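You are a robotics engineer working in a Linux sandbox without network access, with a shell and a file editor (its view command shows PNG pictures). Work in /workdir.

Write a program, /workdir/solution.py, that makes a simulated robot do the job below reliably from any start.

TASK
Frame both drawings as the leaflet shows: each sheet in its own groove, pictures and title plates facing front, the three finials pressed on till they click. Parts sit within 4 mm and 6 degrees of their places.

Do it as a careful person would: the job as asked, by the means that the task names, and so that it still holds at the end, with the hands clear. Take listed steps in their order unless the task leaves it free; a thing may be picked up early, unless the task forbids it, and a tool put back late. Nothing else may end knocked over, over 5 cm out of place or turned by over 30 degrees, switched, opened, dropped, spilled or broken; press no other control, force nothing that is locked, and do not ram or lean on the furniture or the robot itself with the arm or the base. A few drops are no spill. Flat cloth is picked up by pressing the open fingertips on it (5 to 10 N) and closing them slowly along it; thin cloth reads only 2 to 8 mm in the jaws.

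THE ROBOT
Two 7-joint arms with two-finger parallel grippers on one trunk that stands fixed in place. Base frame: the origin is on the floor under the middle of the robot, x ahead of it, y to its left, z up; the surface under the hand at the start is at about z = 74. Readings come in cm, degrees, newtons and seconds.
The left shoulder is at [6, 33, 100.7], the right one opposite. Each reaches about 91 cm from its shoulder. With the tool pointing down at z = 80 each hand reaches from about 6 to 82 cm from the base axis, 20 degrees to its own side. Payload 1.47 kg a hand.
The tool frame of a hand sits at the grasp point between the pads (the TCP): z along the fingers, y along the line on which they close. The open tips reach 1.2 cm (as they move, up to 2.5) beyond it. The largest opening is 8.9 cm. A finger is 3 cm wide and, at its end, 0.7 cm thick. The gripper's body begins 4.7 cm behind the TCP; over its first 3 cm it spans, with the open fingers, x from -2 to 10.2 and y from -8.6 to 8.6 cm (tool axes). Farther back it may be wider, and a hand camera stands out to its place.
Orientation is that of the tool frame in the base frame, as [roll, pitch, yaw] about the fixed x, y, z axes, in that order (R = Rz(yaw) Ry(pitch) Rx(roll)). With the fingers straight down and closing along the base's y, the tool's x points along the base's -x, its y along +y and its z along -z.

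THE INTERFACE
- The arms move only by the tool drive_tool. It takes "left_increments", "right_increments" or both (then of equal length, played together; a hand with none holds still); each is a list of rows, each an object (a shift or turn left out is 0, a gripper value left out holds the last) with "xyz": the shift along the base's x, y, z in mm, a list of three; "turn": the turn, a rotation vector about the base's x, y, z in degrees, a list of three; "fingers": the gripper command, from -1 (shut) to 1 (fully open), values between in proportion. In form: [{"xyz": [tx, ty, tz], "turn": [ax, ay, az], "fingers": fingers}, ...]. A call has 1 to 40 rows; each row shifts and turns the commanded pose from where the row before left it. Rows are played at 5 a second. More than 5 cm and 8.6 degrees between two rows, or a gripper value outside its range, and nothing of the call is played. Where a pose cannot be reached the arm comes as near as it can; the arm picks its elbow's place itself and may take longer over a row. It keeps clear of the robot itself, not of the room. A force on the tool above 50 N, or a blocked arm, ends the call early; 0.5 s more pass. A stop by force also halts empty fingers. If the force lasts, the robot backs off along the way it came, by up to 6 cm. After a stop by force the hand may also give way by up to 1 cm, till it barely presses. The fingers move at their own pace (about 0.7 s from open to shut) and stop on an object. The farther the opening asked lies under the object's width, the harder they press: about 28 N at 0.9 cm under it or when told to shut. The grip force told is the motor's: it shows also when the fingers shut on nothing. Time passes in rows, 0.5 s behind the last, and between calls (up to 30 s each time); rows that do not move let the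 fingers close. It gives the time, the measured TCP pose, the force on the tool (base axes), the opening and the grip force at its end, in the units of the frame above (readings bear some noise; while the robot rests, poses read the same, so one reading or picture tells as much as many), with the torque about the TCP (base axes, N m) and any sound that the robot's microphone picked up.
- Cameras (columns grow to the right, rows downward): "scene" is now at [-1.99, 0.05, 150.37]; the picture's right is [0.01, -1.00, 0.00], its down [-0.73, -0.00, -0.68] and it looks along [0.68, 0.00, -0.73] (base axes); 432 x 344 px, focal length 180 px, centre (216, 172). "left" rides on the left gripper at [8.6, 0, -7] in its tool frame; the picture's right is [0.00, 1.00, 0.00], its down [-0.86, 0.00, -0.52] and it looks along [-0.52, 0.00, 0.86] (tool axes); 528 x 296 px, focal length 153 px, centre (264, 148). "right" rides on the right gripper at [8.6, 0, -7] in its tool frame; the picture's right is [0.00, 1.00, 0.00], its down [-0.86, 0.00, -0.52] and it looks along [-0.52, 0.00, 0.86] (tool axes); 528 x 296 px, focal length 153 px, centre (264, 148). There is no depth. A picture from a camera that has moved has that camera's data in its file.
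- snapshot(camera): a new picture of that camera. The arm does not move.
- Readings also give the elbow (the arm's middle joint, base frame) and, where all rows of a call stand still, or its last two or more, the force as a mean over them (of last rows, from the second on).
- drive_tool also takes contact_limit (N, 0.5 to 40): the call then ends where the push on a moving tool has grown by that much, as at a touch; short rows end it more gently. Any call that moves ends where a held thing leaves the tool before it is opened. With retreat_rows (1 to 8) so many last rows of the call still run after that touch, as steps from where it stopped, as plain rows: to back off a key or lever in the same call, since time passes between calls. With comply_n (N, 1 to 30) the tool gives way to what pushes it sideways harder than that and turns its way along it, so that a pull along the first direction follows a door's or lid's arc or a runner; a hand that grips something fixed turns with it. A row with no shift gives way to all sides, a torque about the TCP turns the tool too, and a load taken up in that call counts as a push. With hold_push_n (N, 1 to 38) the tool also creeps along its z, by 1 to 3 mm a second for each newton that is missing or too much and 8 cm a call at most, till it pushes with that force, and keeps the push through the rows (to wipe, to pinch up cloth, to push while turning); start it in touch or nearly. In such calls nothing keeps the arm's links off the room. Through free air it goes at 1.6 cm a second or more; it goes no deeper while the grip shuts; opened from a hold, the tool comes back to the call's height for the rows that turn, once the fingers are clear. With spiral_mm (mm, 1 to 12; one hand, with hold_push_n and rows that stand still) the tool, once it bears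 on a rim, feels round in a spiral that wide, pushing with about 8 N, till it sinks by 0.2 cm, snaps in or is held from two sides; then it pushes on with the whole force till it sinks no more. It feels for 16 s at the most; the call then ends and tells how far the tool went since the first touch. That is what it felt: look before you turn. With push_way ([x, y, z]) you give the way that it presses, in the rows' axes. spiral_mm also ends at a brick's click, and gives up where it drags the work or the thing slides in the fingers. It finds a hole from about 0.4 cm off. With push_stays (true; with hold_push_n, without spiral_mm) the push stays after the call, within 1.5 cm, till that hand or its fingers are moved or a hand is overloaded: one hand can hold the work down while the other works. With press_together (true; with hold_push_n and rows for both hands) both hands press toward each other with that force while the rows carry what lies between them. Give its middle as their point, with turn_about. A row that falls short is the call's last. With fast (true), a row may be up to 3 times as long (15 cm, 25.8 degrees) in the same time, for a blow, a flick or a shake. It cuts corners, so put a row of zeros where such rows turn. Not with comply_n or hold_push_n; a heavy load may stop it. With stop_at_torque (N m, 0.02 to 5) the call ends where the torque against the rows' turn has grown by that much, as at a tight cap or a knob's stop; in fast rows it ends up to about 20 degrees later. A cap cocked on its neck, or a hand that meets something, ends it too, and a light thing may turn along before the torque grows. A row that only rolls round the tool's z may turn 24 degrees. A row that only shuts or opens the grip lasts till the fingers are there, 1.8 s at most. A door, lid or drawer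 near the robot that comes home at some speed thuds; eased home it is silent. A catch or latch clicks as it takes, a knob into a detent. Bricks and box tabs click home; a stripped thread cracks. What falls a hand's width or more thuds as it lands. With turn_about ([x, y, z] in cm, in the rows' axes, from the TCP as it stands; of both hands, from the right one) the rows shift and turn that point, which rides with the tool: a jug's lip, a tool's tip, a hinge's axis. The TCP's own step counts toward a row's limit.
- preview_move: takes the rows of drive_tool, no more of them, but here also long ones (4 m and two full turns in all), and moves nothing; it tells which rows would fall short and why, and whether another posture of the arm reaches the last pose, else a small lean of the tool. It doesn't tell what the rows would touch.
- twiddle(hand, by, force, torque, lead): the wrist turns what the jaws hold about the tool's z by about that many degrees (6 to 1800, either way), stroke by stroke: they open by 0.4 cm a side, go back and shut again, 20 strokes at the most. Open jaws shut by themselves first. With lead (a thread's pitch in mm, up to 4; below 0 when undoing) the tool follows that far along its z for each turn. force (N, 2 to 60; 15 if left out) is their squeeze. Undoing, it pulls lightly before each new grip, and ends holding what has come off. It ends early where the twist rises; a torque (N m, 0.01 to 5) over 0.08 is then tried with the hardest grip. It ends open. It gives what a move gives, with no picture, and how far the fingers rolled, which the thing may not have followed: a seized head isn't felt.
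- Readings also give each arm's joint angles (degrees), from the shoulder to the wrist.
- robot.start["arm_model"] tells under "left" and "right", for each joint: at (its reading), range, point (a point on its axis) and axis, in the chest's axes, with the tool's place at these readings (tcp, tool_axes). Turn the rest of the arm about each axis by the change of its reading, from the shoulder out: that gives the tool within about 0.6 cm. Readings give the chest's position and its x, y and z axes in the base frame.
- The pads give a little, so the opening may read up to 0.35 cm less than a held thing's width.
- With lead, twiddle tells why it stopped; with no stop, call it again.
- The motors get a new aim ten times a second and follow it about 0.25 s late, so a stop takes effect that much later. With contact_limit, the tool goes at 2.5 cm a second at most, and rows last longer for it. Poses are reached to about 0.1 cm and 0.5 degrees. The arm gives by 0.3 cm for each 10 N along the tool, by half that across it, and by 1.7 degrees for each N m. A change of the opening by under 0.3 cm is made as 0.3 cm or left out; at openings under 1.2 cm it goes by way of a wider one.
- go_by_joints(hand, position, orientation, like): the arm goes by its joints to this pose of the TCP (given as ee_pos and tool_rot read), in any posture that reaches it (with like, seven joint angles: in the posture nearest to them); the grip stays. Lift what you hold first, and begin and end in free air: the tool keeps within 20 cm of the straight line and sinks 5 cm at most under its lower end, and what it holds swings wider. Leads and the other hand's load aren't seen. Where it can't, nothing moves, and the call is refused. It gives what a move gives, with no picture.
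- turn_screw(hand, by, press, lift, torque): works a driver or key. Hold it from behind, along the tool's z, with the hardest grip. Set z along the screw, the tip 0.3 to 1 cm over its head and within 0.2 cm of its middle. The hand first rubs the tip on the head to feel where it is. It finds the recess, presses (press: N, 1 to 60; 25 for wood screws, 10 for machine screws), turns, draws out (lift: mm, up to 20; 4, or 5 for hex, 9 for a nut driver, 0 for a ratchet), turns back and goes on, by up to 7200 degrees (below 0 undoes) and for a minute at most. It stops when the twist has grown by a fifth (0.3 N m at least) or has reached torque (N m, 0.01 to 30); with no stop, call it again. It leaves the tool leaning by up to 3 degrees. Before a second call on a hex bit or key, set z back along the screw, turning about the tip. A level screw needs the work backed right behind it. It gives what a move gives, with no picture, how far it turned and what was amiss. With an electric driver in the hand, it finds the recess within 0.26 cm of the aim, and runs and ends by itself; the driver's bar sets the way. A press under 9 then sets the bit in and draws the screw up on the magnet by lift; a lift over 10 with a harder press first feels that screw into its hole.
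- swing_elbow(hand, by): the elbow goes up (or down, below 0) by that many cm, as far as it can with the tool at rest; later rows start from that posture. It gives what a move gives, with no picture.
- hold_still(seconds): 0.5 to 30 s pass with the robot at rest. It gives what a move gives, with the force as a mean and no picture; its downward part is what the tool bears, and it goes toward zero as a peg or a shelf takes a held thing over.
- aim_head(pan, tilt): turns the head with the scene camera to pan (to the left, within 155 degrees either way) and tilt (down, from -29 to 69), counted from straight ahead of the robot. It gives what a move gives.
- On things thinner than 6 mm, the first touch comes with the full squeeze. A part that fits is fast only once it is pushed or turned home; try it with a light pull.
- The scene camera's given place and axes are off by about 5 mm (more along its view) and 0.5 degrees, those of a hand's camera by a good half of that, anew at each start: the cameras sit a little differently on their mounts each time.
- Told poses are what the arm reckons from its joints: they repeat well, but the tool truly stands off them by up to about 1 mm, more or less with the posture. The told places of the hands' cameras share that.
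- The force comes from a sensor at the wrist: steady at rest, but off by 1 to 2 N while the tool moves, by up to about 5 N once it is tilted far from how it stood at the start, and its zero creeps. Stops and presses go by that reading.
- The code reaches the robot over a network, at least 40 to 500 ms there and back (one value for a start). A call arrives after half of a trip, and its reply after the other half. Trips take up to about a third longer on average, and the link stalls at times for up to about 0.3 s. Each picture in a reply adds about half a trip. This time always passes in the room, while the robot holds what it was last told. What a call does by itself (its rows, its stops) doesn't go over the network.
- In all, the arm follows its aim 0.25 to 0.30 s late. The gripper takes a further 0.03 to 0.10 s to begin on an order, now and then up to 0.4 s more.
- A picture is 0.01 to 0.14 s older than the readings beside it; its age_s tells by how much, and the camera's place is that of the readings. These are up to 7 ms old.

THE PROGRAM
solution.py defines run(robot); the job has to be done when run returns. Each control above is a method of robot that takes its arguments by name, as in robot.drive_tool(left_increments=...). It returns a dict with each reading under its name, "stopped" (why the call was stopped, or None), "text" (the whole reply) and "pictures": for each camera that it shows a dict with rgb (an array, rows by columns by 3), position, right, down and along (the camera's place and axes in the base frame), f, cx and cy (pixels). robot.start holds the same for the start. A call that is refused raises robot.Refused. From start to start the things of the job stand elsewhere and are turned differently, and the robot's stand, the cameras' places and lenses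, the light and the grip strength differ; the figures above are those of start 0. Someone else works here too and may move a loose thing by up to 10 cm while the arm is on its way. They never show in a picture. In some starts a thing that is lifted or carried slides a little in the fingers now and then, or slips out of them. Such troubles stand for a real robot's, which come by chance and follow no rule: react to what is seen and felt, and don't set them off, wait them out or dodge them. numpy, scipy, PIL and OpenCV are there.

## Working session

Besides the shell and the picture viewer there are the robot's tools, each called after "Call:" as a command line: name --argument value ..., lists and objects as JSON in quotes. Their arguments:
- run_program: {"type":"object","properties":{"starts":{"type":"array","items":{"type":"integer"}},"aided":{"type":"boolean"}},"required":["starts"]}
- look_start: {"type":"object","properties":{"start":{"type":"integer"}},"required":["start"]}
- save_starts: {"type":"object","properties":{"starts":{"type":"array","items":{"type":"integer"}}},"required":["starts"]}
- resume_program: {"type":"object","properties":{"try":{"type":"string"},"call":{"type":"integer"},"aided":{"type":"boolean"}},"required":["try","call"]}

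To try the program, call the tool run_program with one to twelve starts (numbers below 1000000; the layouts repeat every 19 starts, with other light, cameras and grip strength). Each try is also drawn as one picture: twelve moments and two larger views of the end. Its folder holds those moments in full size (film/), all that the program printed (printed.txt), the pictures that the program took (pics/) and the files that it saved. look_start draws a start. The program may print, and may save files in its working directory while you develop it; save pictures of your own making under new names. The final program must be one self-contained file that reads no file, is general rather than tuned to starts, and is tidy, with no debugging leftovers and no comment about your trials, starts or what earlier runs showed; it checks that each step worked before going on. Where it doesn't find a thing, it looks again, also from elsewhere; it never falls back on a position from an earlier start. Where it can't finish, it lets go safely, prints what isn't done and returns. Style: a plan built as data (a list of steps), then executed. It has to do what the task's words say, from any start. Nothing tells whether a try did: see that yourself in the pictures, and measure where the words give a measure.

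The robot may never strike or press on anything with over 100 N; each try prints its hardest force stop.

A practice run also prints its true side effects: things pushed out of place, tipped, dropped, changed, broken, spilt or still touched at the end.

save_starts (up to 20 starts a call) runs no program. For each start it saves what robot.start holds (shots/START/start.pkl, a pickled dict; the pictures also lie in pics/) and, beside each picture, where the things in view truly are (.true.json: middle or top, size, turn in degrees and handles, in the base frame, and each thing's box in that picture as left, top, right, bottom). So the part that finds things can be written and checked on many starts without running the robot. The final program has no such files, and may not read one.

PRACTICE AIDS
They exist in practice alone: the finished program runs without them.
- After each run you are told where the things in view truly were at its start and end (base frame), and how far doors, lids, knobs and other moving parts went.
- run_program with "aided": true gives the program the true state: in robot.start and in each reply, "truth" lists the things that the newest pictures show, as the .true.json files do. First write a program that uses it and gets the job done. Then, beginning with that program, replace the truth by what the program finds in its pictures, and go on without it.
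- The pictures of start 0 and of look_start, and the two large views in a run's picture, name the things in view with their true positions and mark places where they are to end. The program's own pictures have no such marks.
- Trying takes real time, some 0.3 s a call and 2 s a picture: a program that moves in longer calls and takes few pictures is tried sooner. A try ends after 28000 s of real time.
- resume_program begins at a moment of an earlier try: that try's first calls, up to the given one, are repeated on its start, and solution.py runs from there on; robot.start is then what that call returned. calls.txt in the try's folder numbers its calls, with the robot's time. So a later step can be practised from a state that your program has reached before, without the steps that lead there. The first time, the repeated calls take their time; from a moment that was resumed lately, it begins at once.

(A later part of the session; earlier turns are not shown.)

View /workdir/tmp/ends_085.png

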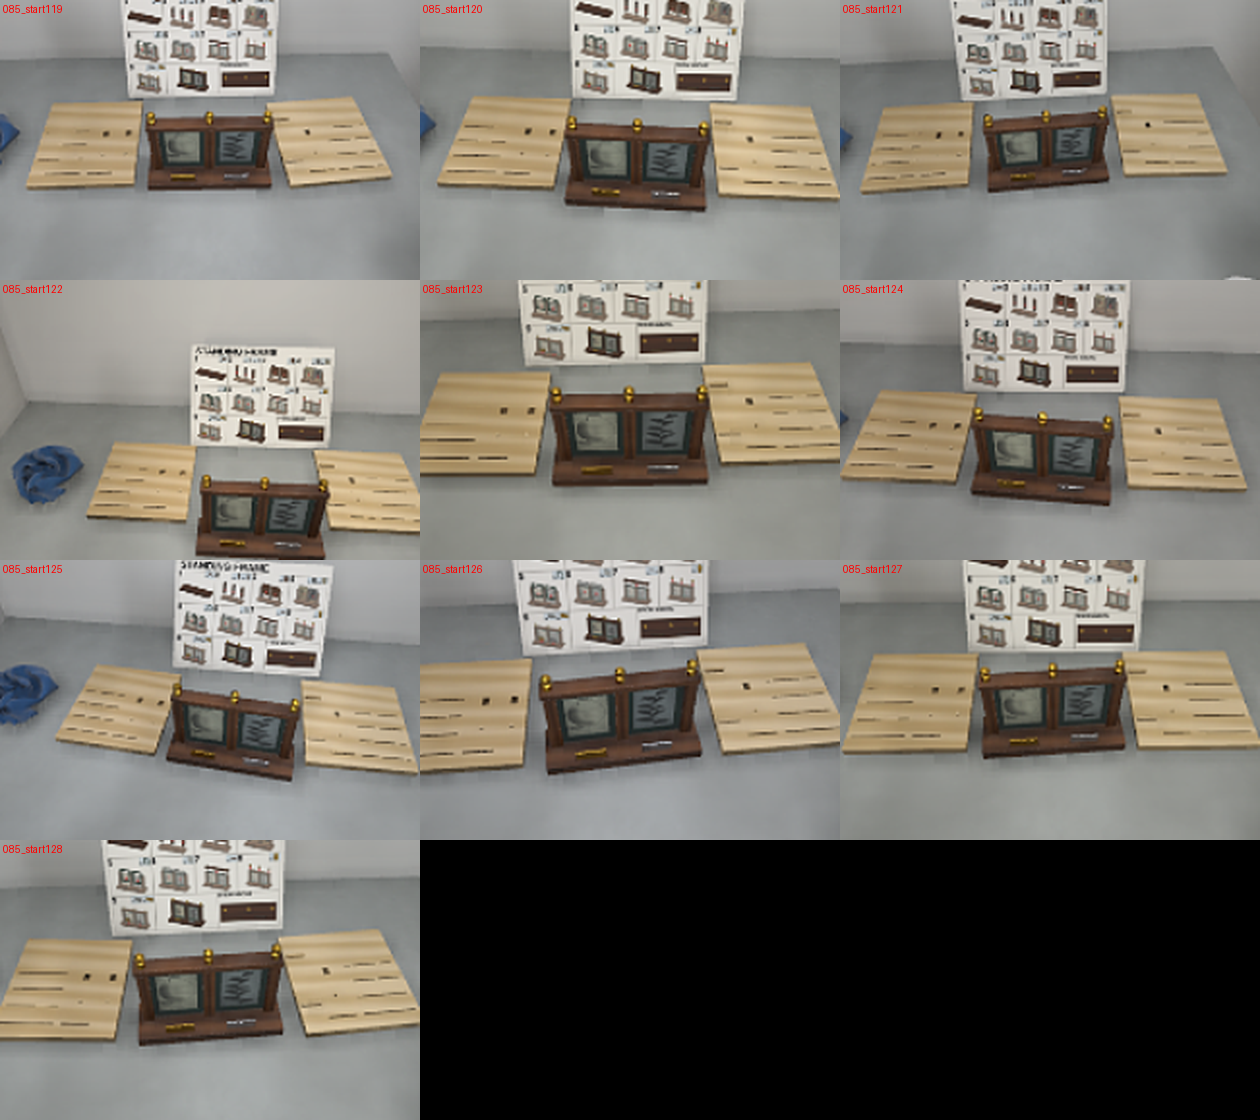

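```bash
cd /workdir && cat src/c_shapes.py src/d_sight.py
```

```text
# ---------------------------------------------------------------------------- shapes

Placed = namedtuple("Placed", "shape pose")


class Solid:
    """A convex lump. Each edge is a row of its two ends and the normals of its two faces."""

    def __init__(self, corners):
        self.corners = np.array(corners, float)
        hull = ConvexHull(self.corners)
        normals = hull.equations[:, :3]
        self.planes = np.unique(hull.equations.round(5), axis=0)
        self.low, self.high = self.corners.min(axis=0), self.corners.max(axis=0)
        self.edges = np.array([[*self.corners[np.delete(hull.simplices[face], k)], normals[face], normals[other]]
                               for face, others in enumerate(hull.neighbors) for k, other in enumerate(others)
                               if face < other and normals[face] @ normals[other] < 0.9999])

    def distance(self, points):
        """Roughly how far points lie outside; below zero inside."""
        return (points @ self.planes[:, :3].T + self.planes[:, 3]).max(axis=-1)

    def hides(self, eye, points):
        """Which points lie behind or inside it, seen from the eye."""
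        at_eye = self.planes[:, :3] @ eye + self.planes[:, 3] + 0.02
        at_point = points @ self.planes[:, :3].T + self.planes[:, 3] + 0.02
        with np.errstate(divide="ignore", invalid="ignore"):
            crossing = at_eye / (at_eye - at_point)
        enters = np.where(at_point < at_eye, crossing, 0.0).max(axis=1)
        leaves = np.where(at_point > at_eye, crossing, 1.0).min(axis=1)
        return (enters < leaves) & ~((at_eye > 0) & (at_point > 0)).any(axis=1)


def corners(xs, ys, zs):
    return np.array(list(itertools.product(xs, ys, zs)), float)


def box(width, depth, bottom, top, x=0.0, y=0.0):
    return Solid(corners((x - width / 2, x + width / 2), (y - depth / 2, y + depth / 2), (bottom, top)))


def circle(x, y, z, radius, count=12):
    return np.array([(x, y, z) + radius * heading(360 * i / count) for i in range(count)])


def oblong(x, y, z, width, depth):
    return np.array([(x + i * width / 2, y + j * depth / 2, z) for i, j in ((-1, -1), (1, -1), (1, 1), (-1, 1))])


def turned(*rings):
    """A round solid about z, from rings given as (height, radius)."""
    return Solid(np.vstack([circle(0, 0, z, radius, 16) for z, radius in rings]))


class Shape:
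    """Solids, each with the name of its colour, and the rims of the holes in their top faces."""

    def __init__(self, *pieces, holes=()):
        self.colours, self.solids = zip(*pieces)
        rims = [[a, b, Z, Z] for hole in holes for a, b in zip(hole, np.roll(hole, 1, axis=0))]
        self.edges = np.vstack([solid.edges for solid in self.solids] + [np.reshape(rims, (-1, 4, 3))])
        self.corners = np.vstack([solid.corners for solid in self.solids])
        self.low, self.high = self.corners.min(axis=0), self.corners.max(axis=0)
        self.middle = (self.low + self.high) / 2
        self.radius = np.linalg.norm(self.high - self.low) / 2
        self.flat = (self.high - self.low).min() < 0.5

    def distance(self, points):
        return np.min([solid.distance(points) for solid in self.solids], axis=0)

    def bulk(self):
        """For tests of clearance: sixteen corners of each solid, and the directions of all faces."""
        lumps = [solid if len(solid.corners) <= 16 else Solid(corners(*zip(solid.low, solid.high))) for solid in self.solids]
        normals = np.vstack([solid.planes[:, :3] for solid in lumps])
        normals = np.unique((normals * np.sign(normals @ (1, 0.01, 0.1))[:, None]).round(3), axis=0)
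        return np.array([np.resize(solid.corners, (16, 3)) for solid in lumps]), normals

    def filling(self):
        """Points spread through the solids that have the shape's main colour."""
        points = np.random.default_rng(0).uniform(self.low, self.high, (600, 3))
        main = [solid.distance(points) for colour, solid in zip(self.colours, self.solids) if colour == self.colours[0]]
        return points[np.min(main, axis=0) < 0][:80]

    def halo(self):
        """Points a little outside its outline as seen from the front."""
        points = np.random.default_rng(0).uniform(self.low - 1.2, self.high + 1.2, (1200, 3)) * (1, 0, 1)
        return points[abs(self.distance(points) - 0.8) < 0.4][:50]


TABLE, TABLE_FRONT, TABLE_BACK, TABLE_SIDE, SAFE_SIDE = 74.0, 23.0, 85.0, 66.0, 58.5
POST_PITCH, POST_LINE, POST_HEIGHT, PIN_HEIGHT = 12.2, 1.4, 13.6, 2.1
SHEET_WIDTH, SHEET_HEIGHT, SHEET_THICKNESS, GROOVE_PITCH = 10.8, 13.5, 0.3, 0.62
PLATE_LINE, RAIL_THICKNESS = -3.17, 1.2

# Each shape has its origin where it bears on what carries it; its front is its -y side.
PLINTH = Shape(("walnut", box(29.0, 9.2, -2.25, 0)),
               holes=[oblong(i * POST_PITCH, POST_LINE, 0, 1.3, 1.9) for i in (-1, 0, 1)]
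               + [oblong(i * POST_PITCH / 2, PLATE_LINE, 0, 5.8, 0.45) for i in (-1, 1)])
POST = Shape(("walnut", box(2.2, 3.0, 0, POST_HEIGHT)), ("walnut", box(1.2, 1.8, -1.5, 0)),
             ("beech", turned((POST_HEIGHT, 0.4), (POST_HEIGHT + PIN_HEIGHT, 0.4))))
RAIL = Shape(("walnut", box(27.2, 3.2, 0, RAIL_THICKNESS)),
             holes=[circle(i * POST_PITCH, 0, RAIL_THICKNESS, 0.5) for i in (-1, 0, 1)])
FINIAL = Shape(("gold", turned((0, 0.84), (1.15, 0.84))),
               ("gold", turned((1.36, 0.55), (1.69, 0.84), (2.14, 0.95), (2.59, 0.84), (3.0, 0.4))))
LEAFLET = Shape(("paper", box(48, 0.5, 0, 32)))
TUFT = Shape(("cloth", box(3, 3, -1, 1)))


def sheet(colour):
    return Shape((colour, box(SHEET_WIDTH, SHEET_THICKNESS, 0, SHEET_HEIGHT)))


def window_mount(border=1.5):
    inner = SHEET_WIDTH - 2 * border
    sides = [box(border, SHEET_THICKNESS, 0, SHEET_HEIGHT, x=i * (SHEET_WIDTH - border) / 2) for i in (-1, 1)]
    bars = [box(inner, SHEET_THICKNESS, z, z + border) for z in (0, SHEET_HEIGHT - border)]
    return Shape(*[("green", solid) for solid in sides + bars])


def title_plate(colour):
    return Shape((colour, box(5.6, 0.3, -1.0, 1.8)))


SHEET_SLOTS = {"drawing": -10.5, "mount": -6.0, "pane": -1.5, "backing": 3.0}


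def rack(sign):
    slots = [oblong(x, 6 * sign, 0, 0.4, 11.0) for x in SHEET_SLOTS.values()]
    return Shape(("beech", box(27.7, 24.9, -1.65, 0)), holes=slots)


@functools.cache
def gripper(opening):
    """The fingers, their links, the body and the camera, in the tool's frame."""
    half, tip = opening / 2, tip_reach(opening)
    solids = []
    for side in (-1, 1):
        solids += [Solid(corners((-1.5, 1.5), (side * half, side * (half + 0.7)), (tip - 3.7, tip))),
                   Solid(corners((-1.5, 1.5), (side * half, side * (half + 1.35)), (tip - 3.7, tip - 1.3))),
                   Solid(np.vstack([corners((-1.5, 1.5), (side * half, side * (half + 2.0)), (tip - 3.5,)),
                                    corners((-1.5, 1.5), (side * 0.3, side * (half / 2 + 5.9)), (-4.7, -6.0))]))]
    solids += [Solid(np.vstack([corners((-2.3, 2.3), (-4.5, 4.5), (-4.7,)), corners((-3.3, 3.3), (-5.2, 5.2), (-7, -14))])),
               box(2.5, 3.8, -14, -8.5, x=-4.25), box(3.0, 3.0, -10, -6.4, x=9.6), box(8.0, 3.0, -12, -9, x=6)]
    return Shape(*[("black", solid) for solid in solids])


@functools.cache
def limb(length):
    return Shape(("white", turned((-4, 6.0), (length + 4, 6.0))))


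def limbs(chain, joints):
    """The upper arm, the forearm and the wrist as placed shapes."""
    tool, points, _ = chain.forward(joints)
    ends = [points[0], points[3], points[4], apply(tool, -19 * Z)]
    return [Placed(limb(round(np.linalg.norm(b - a))), frame(a, b - a, X + Y + Z / 7)) for a, b in zip(ends, ends[1:])]


def screened(eye, points, things):
    """Which points lie behind these placed shapes, seen from the eye."""
    rays = points - eye
    rays /= np.linalg.norm(rays, axis=1, keepdims=True)
    result = np.zeros(len(points), bool)
    for shape, at in things:
        to_middle = apply(at, shape.middle) - eye
        near = np.flatnonzero(to_middle @ to_middle - (rays @ to_middle) ** 2 < shape.radius ** 2)
        if len(near):
            back = inverse(at)
            local_eye, local = apply(back, eye), apply(back, points[near])
            for colour, solid in zip(shape.colours, shape.solids):
                if colour != "glass" and solid.distance(local_eye) > 0:
                    result[near] |= solid.hides(local_eye, local)
    return result


class Obstacles:
    """Placed shapes, each solid taken as the box around it."""

    def __init__(self, things):
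        self.frames = np.array([at @ pose((s.low + s.high) / 2) for shape, at in things for s in shape.solids])
        self.halves = np.array([(s.high - s.low) / 2 for shape, _ in things for s in shape.solids])

    def gap(self, shape, at, most=4.0):
        """How far a shape at this pose keeps from all of them; below zero where it overlaps one."""
        local = inverse(at) @ self.frames
        outside = np.abs(np.einsum("mji,mj->mi", local[:, :3, :3], shape.middle - local[:, :3, 3])) - self.halves
        near = np.linalg.norm(outside.clip(0), axis=1) < shape.radius + most
        if not near.any():
            return most
        lumps, normals = shape.bulk
        sides, middles = local[near, :3, :3].transpose(0, 2, 1), local[near, :3, 3]
        crossed = np.cross(sides[:, :, None], np.eye(3)).reshape(-1, 9, 3) + 1e-6
        axes = np.concatenate([sides, crossed, np.broadcast_to(normals, (len(sides),) + normals.shape)], axis=1)
        axes = axes / np.linalg.norm(axes, axis=2, keepdims=True)
        extent = (np.abs(axes @ sides.transpose(0, 2, 1)) * self.halves[near, None]).sum(axis=2)
        spans = (lumps @ axes.reshape(-1, 3).T - np.einsum("maj,mj->ma", axes, middles).ravel())
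        apartness = np.maximum(spans.min(axis=1), -spans.max(axis=1)).reshape(-1, *extent.shape) - extent
        return min(most, float(apartness.max(axis=2).min()))


class Body:
    """A thing of the job. Its place is kept relative to what carries it: another body, a hand or nothing."""

    def __init__(self, name, shape, place=None, carrier=None):
        self.name, self.shape, self.place, self.carrier = name, shape, place, carrier
        self.shunned = []

    @property
    def known(self):
        return self.place is not None and getattr(self.carrier, "known", True)

    @property
    def pose(self):
        return self.place if self.carrier is None else self.carrier.pose @ self.place

    @property
    def middle(self):
        return apply(self.pose, self.shape.middle)

    @property
    def placed(self):
        return Placed(self.shape, self.pose)

    def failures(self, hand, tool):
        """The cost of a tool pose that has been tried on it in vain."""
        return 15 * sum(one is hand and np.dot(apart(tool, bad), (1, 0.1)) < 1.2 for one, bad in self.shunned)

    def put(self, at, carrier=None):
        self.place, self.carrier = at if carrier is None else inverse(carrier.pose) @ at, carrier


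# ---------------------------------------------------------------------------- fitting edges to pictures

Probes = namedtuple("Probes", "points pixels normals lengths peaks weights")
Fit = namedtuple("Fit", "pose length support share matches")

# A material's ranges of warmth and of greenness, and how much its lightness and warmth count as greenness.
# The faint ones hardly differ from the table.
Colour = namedtuple("Colour", "warmth greenness by_lightness by_warmth faint", defaults=[0.0, 0.0, False])
COLOURS = {"walnut": Colour((0.15, 1.0), (-0.4, -0.025), 0.06), "board": Colour((0.45, 0.8), (-0.12, -0.025), 0.06),
           "beech": Colour((0.15, 1.0), (-0.2, 0.3)), "gold": Colour((0.22, 2.5), (0.11, 0.7), 0.05),
           "green": Colour((-0.4, 0.31), (0.065, 0.4), -0.025), "cream": Colour((0.08, 0.25), (-0.015, 0.025), 0.0, -0.12),
           "cloth": Colour((-3.0, -0.35), (-0.5, 0.5)), "silver": Colour((-0.2, 0.14), (-0.04, 0.04), faint=True),
           "blue": Colour((-0.2, 0.14), (-0.045, -0.006), -0.015, -0.12, True),
           "glass": Colour((-0.2, 0.9), (0.012, 0.07), 0.0, -0.12, True)}


class Camera:
    """What has been learnt of a camera: how it truly sits on its mount, and its colour cast."""

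    def __init__(self, name):
        self.name, self.offset, self.white = name, np.eye(4), None


class View:
    """One picture, with the robot's own parts as they stood in it."""

    def __init__(self, camera, picture, screens):
        self.camera, self.screens = camera, screens
        self.rgb = picture["rgb"].astype(np.float32)
        axes = np.column_stack([picture[key] for key in ("right", "down", "along")])
        self.told = pose(picture["position"], Rotation.from_matrix(axes).as_matrix())
        self.focal, self.centre = picture["f"], np.array([picture["cx"], picture["cy"]])
        self.size = np.array(self.rgb.shape[1::-1])

    @property
    def pose(self):
        return self.told @ self.camera.offset

    def project(self, points, at=None):
        """Pixels and depths of points in the base frame."""
        local = apply(inverse(self.pose if at is None else at), points)
        depth = np.maximum(local[..., 2], 0.5)
        return self.centre + self.focal * local[..., :2] / depth[..., None], local[..., 2]

    def shows(self, pixels, depth, margin=2):
        return (depth > 1.0) & ((pixels > margin) & (pixels < self.size - margin)).all(axis=-1)

    def sample(self, image, pixels):
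        where = (pixels - 0.5).astype(np.float32).reshape(len(pixels), -1, 2)
        values = cv2.remap(image, where, None, cv2.INTER_CUBIC, borderMode=cv2.BORDER_REPLICATE)
        return values.reshape(pixels.shape[:-1] + image.shape[2:])

    def hidden(self, points, things):
        """Which points are screened by the robot or by these placed shapes."""
        return screened(self.pose[:3, 3], points, list(things) + self.screens)

    def table(self):
        """The colours that it shows at points spread over the table."""
        points = corners(np.arange(26, 80, 2), np.arange(-44, 45, 2), [TABLE])
        pixels, depth = self.project(points)
        pixels = pixels[self.shows(pixels, depth) & ~self.hidden(points, [])]
        return 1 + (self.sample(self.rgb, pixels).clip(0) if len(pixels) > 10 else self.rgb.reshape(-1, 3))

    def beyond(self):
        """A mask of the pixels that look past the working part of the table."""
        pixels = np.stack(np.meshgrid(*map(np.arange, self.size)), axis=-1)
        rays = np.dstack([(pixels - self.centre) / self.focal, np.ones(pixels.shape[:2])]) @ self.pose[:3, :3].T
        x = self.pose[0, 3] + rays[..., 0] * (TABLE - self.pose[2, 3]) / np.minimum(rays[..., 2], -1e-3)
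        return (x > TABLE_BACK) | (x < TABLE_FRONT - 3)

    def balance(self):
        """Learns the camera's colour cast from the grey of the table."""
        self.camera.white = np.median(self.table / self.table.mean(axis=1, keepdims=True), axis=0)

    def tints(self):
        """For each pixel its lightness, warmth (red against blue) and greenness, as logarithms against the table."""
        smooth = cv2.GaussianBlur(self.rgb, (0, 0), 0.6) / self.camera.white
        red, green, blue = cv2.split(np.log(smooth + 8).astype(np.float32))
        grey = np.log(np.percentile(self.table.mean(axis=1), 65) + 8)
        return (red + green + blue) / 3 - grey, red - blue, green - (red + blue) / 2

    def likeness(self, colour):
        """For each pixel, from 0 to 1, how well it has the colour."""
        lightness, warmth, greenness = self.tints
        colour, result = COLOURS[colour], 1.0
        greenness = greenness + colour.by_lightness * lightness + colour.by_warmth * warmth
        if colour.faint:
            greenness = cv2.GaussianBlur(greenness, (0, 0), 1.0)
        for tint, (low, high), soft in zip((warmth, greenness), colour, (0.06, 0.008 if colour.faint else 0.015)):
            result = result * np.clip(np.minimum(tint - low, high - tint) / soft + 0.5, 0, 1)
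        return result

    def gleam(self, things):
        """For each pixel, from 0 to 1, how well it stands out: it is lighter than the table around, or wood is behind it."""
        lightness = np.uint8(np.clip(128 + 100 * self.tints[0], 0, 255))
        around = cv2.medianBlur(np.where(self.cover(things + self.screens), np.uint8(128), lightness), 51)
        return np.maximum(np.clip((lightness - (around + 6.0)) / 8, 0, 1), self.cover(things, ("walnut", "beech"), -2))

    def outline(self, points, depth):
        """The pixels of the corners of a convex solid, which is cut off where it passes the camera."""
        front = depth > 1
        shares = (depth[front, None] - 1) / (depth[front, None] - depth[~front])
        cuts = points[front, None] + shares[..., None] * (points[~front] - points[front, None])
        return self.project(np.vstack([points[front], cuts.reshape(-1, 3)]))[0]

    def cover(self, things, colours=None, rim=1):
        """A mask of the pixels that the solids of these colours take up, with a rim added or taken off."""
        mask = np.zeros(self.rgb.shape[:2], np.uint8)
        for shape, at in things:
            for colour, solid in zip(shape.colours, shape.solids):
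                points = apply(at, solid.corners)
                depth = self.project(points)[1]
                if (colours is None or colour in colours) and depth.max() > 1 and (depth.min() > -3 or colour == "paper"):
                    cv2.fillConvexPoly(mask, cv2.convexHull((self.outline(points, depth) - 0.5).round().astype(np.int32)), 1)
        return (cv2.dilate if rim > 0 else cv2.erode)(mask, np.ones((2 * abs(rim) + 1,) * 2)) > 0

    def slope(self, points, normals, about, at=None):
        """Pixels by which edge points move along their normals for each cm and degree of a twist of frame `about`."""
        at = self.pose if at is None else at
        local = apply(inverse(at), points)
        tilt = -(normals * local[:, :2]).sum(axis=1) / local[:, 2]
        way = (np.column_stack([normals, tilt]) * self.focal / local[:, 2:]) @ at[:3, :3].T
        return np.hstack([way @ about[:3, :3], np.radians(np.cross(points - about[:3, 3], way)) @ about[:3, :3]])

    def probe(self, things, others, reach):
        """Cuts the visible edges of placed shapes into short pieces and finds the colour steps across each."""
        edges = np.vstack([np.concatenate([apply(at, shape.edges[:, :2]), shape.edges[:, 2:] @ at[:3, :3].T], axis=1)
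                           for shape, at in things])
        facing = np.einsum("nkj,nj->nk", edges[:, 2:], self.pose[:3, 3] - edges[:, 0]) > 0
        bend = (edges[:, 2] * edges[:, 3]).sum(axis=1)
        rounded = (bend > 0.6) & (bend < 0.99995)
        ends = edges[np.where(rounded, facing.sum(axis=1) == 1, facing.any(axis=1)), :2]
        pixels, depth = self.project(ends)
        spans = np.minimum(np.linalg.norm(pixels[:, 1] - pixels[:, 0], axis=1), 400)
        counts = np.where((depth.max(axis=1) > 1) & (spans > 0.5), np.ceil(spans / 7), 0).astype(int)
        edge = np.repeat(np.arange(len(ends)), counts)
        piece = np.arange(len(edge)) - np.repeat(np.cumsum(counts) - counts, counts)
        shares = (piece[:, None] + np.linspace(0.1, 0.9, 5)) / counts[edge, None]
        points = ends[edge, :1] + shares[..., None] * (ends[edge, 1:] - ends[edge, :1])
        pixels, depth = self.project(points)
        keep = self.shows(pixels, depth).all(axis=1)
        keep[keep] = ~self.hidden(points[keep, ::2].reshape(-1, 3), things + others).reshape(-1, 3).any(axis=1)
        if not keep.any():
            return None
        points, pixels = points[keep, 2], pixels[keep]
        along = pixels[:, -1] - pixels[:, 0]
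        lengths = np.linalg.norm(along, axis=1) + 1e-6
        normals = along[:, ::-1] * (-1, 1) / lengths[:, None]
        offsets = np.arange(-reach - 1.5, reach + 1.6, 0.5)
        profile = self.sample(self.rgb, pixels[:, None] + offsets[:, None, None] * normals[:, None, None]).mean(axis=2)
        step = np.linalg.norm(profile[:, 2:] - profile[:, :-2], axis=2)
        before, here, after = step[:, :-2], step[:, 1:-1], step[:, 2:]
        strength = np.where((here > before) & (here >= after), here, 0)
        places = offsets[2:-2] + 0.25 * (after - before) / np.maximum(2 * here - before - after, 1e-3)
        best = np.argsort(-strength, axis=1)[:, :4]
        strength = np.take_along_axis(strength, best, axis=1)
        weights = strength ** 2 / (strength ** 2 + 6.0 ** 2) * np.sqrt(strength / (strength[:, :1] + 1e-6))
        return Probes(points, pixels[:, 2], normals, np.minimum(lengths / 5.6, 1.5),
                      np.take_along_axis(places, best, axis=1), weights)


def agreement(offsets, peaks, weights, blur):
    """How well each probe, moved by its offset, meets each of its colour steps."""
    return weights * np.exp(-0.5 * ((offsets[..., None] - peaks) / blur) ** 2)


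def settle(slope, peaks, weights, lengths, start, prior, blurs):
    """Moves the unknowns (in units of their spread) till the probes lie on the steps nearest to them."""
    x, rows = start, np.arange(len(peaks))
    for blur in blurs:
        met = agreement(slope @ x, peaks, weights, blur)
        nearest = met.argmax(axis=1)
        weight = lengths * met[rows, nearest] / max(blur, 0.7) ** 2
        x = np.linalg.solve((slope.T * weight) @ slope + np.eye(len(x)), slope.T @ (weight * peaks[rows, nearest]) - prior)
    return x


def fit_edges(pieces, start, spread, views, others, about=None, focus=np.inf):
    """The pose near `start` at which the edges of the pieces (shapes placed in its frame) match the views.

    `spread` holds the likely error along and about each axis of the frame `about`; edges count
    less where they are farther from it than `focus`.
    """
    about = start if about is None else about
    spread, total, random = np.array(spread, float), np.zeros(6), np.random.default_rng(0)
    extent = max(np.linalg.norm(apply(start @ at, shape.middle) - about[:3, 3]) + shape.radius for shape, at in pieces)
    doubt = spread[:3].max() + np.radians(spread[3:].max()) * extent / 2
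    for stage in range(3):
        at = about @ twist(total * spread) @ inverse(about) @ start
        things = [Placed(shape, at @ local) for shape, local in pieces]
        found = []
        for view in views:
            scale = view.focal / max(np.linalg.norm(view.pose[:3, 3] - about[:3, 3]), 8.0)
            probes = view.probe(things, others, np.clip(2.5 * doubt * scale, 3, 24) if stage == 0 else 3)
            if probes is not None:
                nearness = 1 / (1 + (np.linalg.norm(probes.points - about[:3, 3], axis=1) / focus) ** 4)
                found.append((view, probes._replace(lengths=probes.lengths * nearness)))
        if not found:
            return Fit(start, 0.0, 0.0, 0.0, [])
        slope = np.vstack([view.slope(p.points, p.normals, about) for view, p in found]) * spread
        peaks, weights, lengths = (np.concatenate([getattr(p, key) for _, p in found]) for key in ("peaks", "weights", "lengths"))
        starts = [np.zeros(6)]
        if stage == 0:
            tries = random.normal(size=(1500, 6))
            blur = np.clip(0.4 * np.median(np.linalg.norm(slope, axis=1)), 0.8, 3.0)
            scores = agreement(tries @ slope.T, peaks, weights, blur).max(axis=2) @ lengths
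            starts += list(tries[np.argsort(-scores)[:12]])
        blurs = (blur, blur, 0.7 * blur + 0.2, 1.0, 0.8, 0.8) if stage == 0 else (1.0, 0.8, 0.6, 0.6)
        ends = [settle(slope, peaks, weights, lengths, x, total, blurs) for x in starts]
        step = max(ends, key=lambda x: agreement(slope @ x, peaks, weights, 0.7).max(axis=1) @ lengths - 0.3 * x @ x)
        total = total + step
    matches, support = [], 0.0
    for view, p in found:
        met = agreement(view.slope(p.points, p.normals, about) * spread @ step, p.peaks, p.weights, 0.7)
        offsets = p.peaks[np.arange(len(met)), met.argmax(axis=1)]
        weight = met.max(axis=1) * p.lengths
        matches.append((view, apply(inverse(at), p.points), p.pixels + offsets[:, None] * p.normals, p.normals, weight))
        support += weight.sum()
    return Fit(about @ twist(total * spread) @ inverse(about) @ start, lengths.sum(), support, support / lengths.sum(), matches)


MOUNT_DOUBT = np.array([0.3, 0.3, 0.4, 0.35, 0.35, 0.35])
ARM_DOUBT = np.array([0.05, 0.05, 0.05, 0.08, 0.08, 0.08])
ON_TABLE = np.array([1.0, 1.0, 0.02, 0.02, 0.02, 2.0])


def calibrate(camera, sightings):
    """Finds how a camera sits on its mount, and returns the corrected poses of the things that it saw.

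    A sighting is a thing's pose, the spread of that pose and its matches in some views.
    """
    views = list({id(match[0]): match[0] for _, _, matches in sightings for match in matches}.values())
    spreads = np.array([MOUNT_DOUBT] + [ARM_DOUBT] * len(views) + [spread for _, spread, _ in sightings])
    x = np.zeros_like(spreads)
    for blur in (6.0, 2.0, 1.0, 0.6, 0.5, 0.5):
        changes = [twist(six) for six in x * spreads]
        system, pull = np.eye(x.size), -x.ravel()
        for thing, (at, _, matches) in enumerate(sightings, 1 + len(views)):
            at = at @ changes[thing]
            for view, local, pixels, normals, weight in matches:
                shot = 1 + views.index(view)
                eye = view.told @ changes[0] @ changes[shot]
                points = apply(at, local)
                miss = ((pixels - view.project(points, eye)[0]) * normals).sum(axis=1)
                slope = np.zeros((len(points),) + x.shape)
                slope[:, 0] = slope[:, shot] = -view.slope(points, normals, eye, eye)
                slope[:, thing] = view.slope(points, normals, at, eye)
                slope = (slope * spreads).reshape(len(points), -1)
                weighted = slope.T * (weight / (1 + (miss / blur) ** 2) / 0.6 ** 2)
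                system += weighted @ slope
                pull += weighted @ miss
        x += np.linalg.solve(system, pull).reshape(x.shape)
    camera.offset = twist(x[0] * spreads[0])
    return [at @ twist(six) for (at, _, _), six in zip(sightings, (x * spreads)[1 + len(views):])]
```

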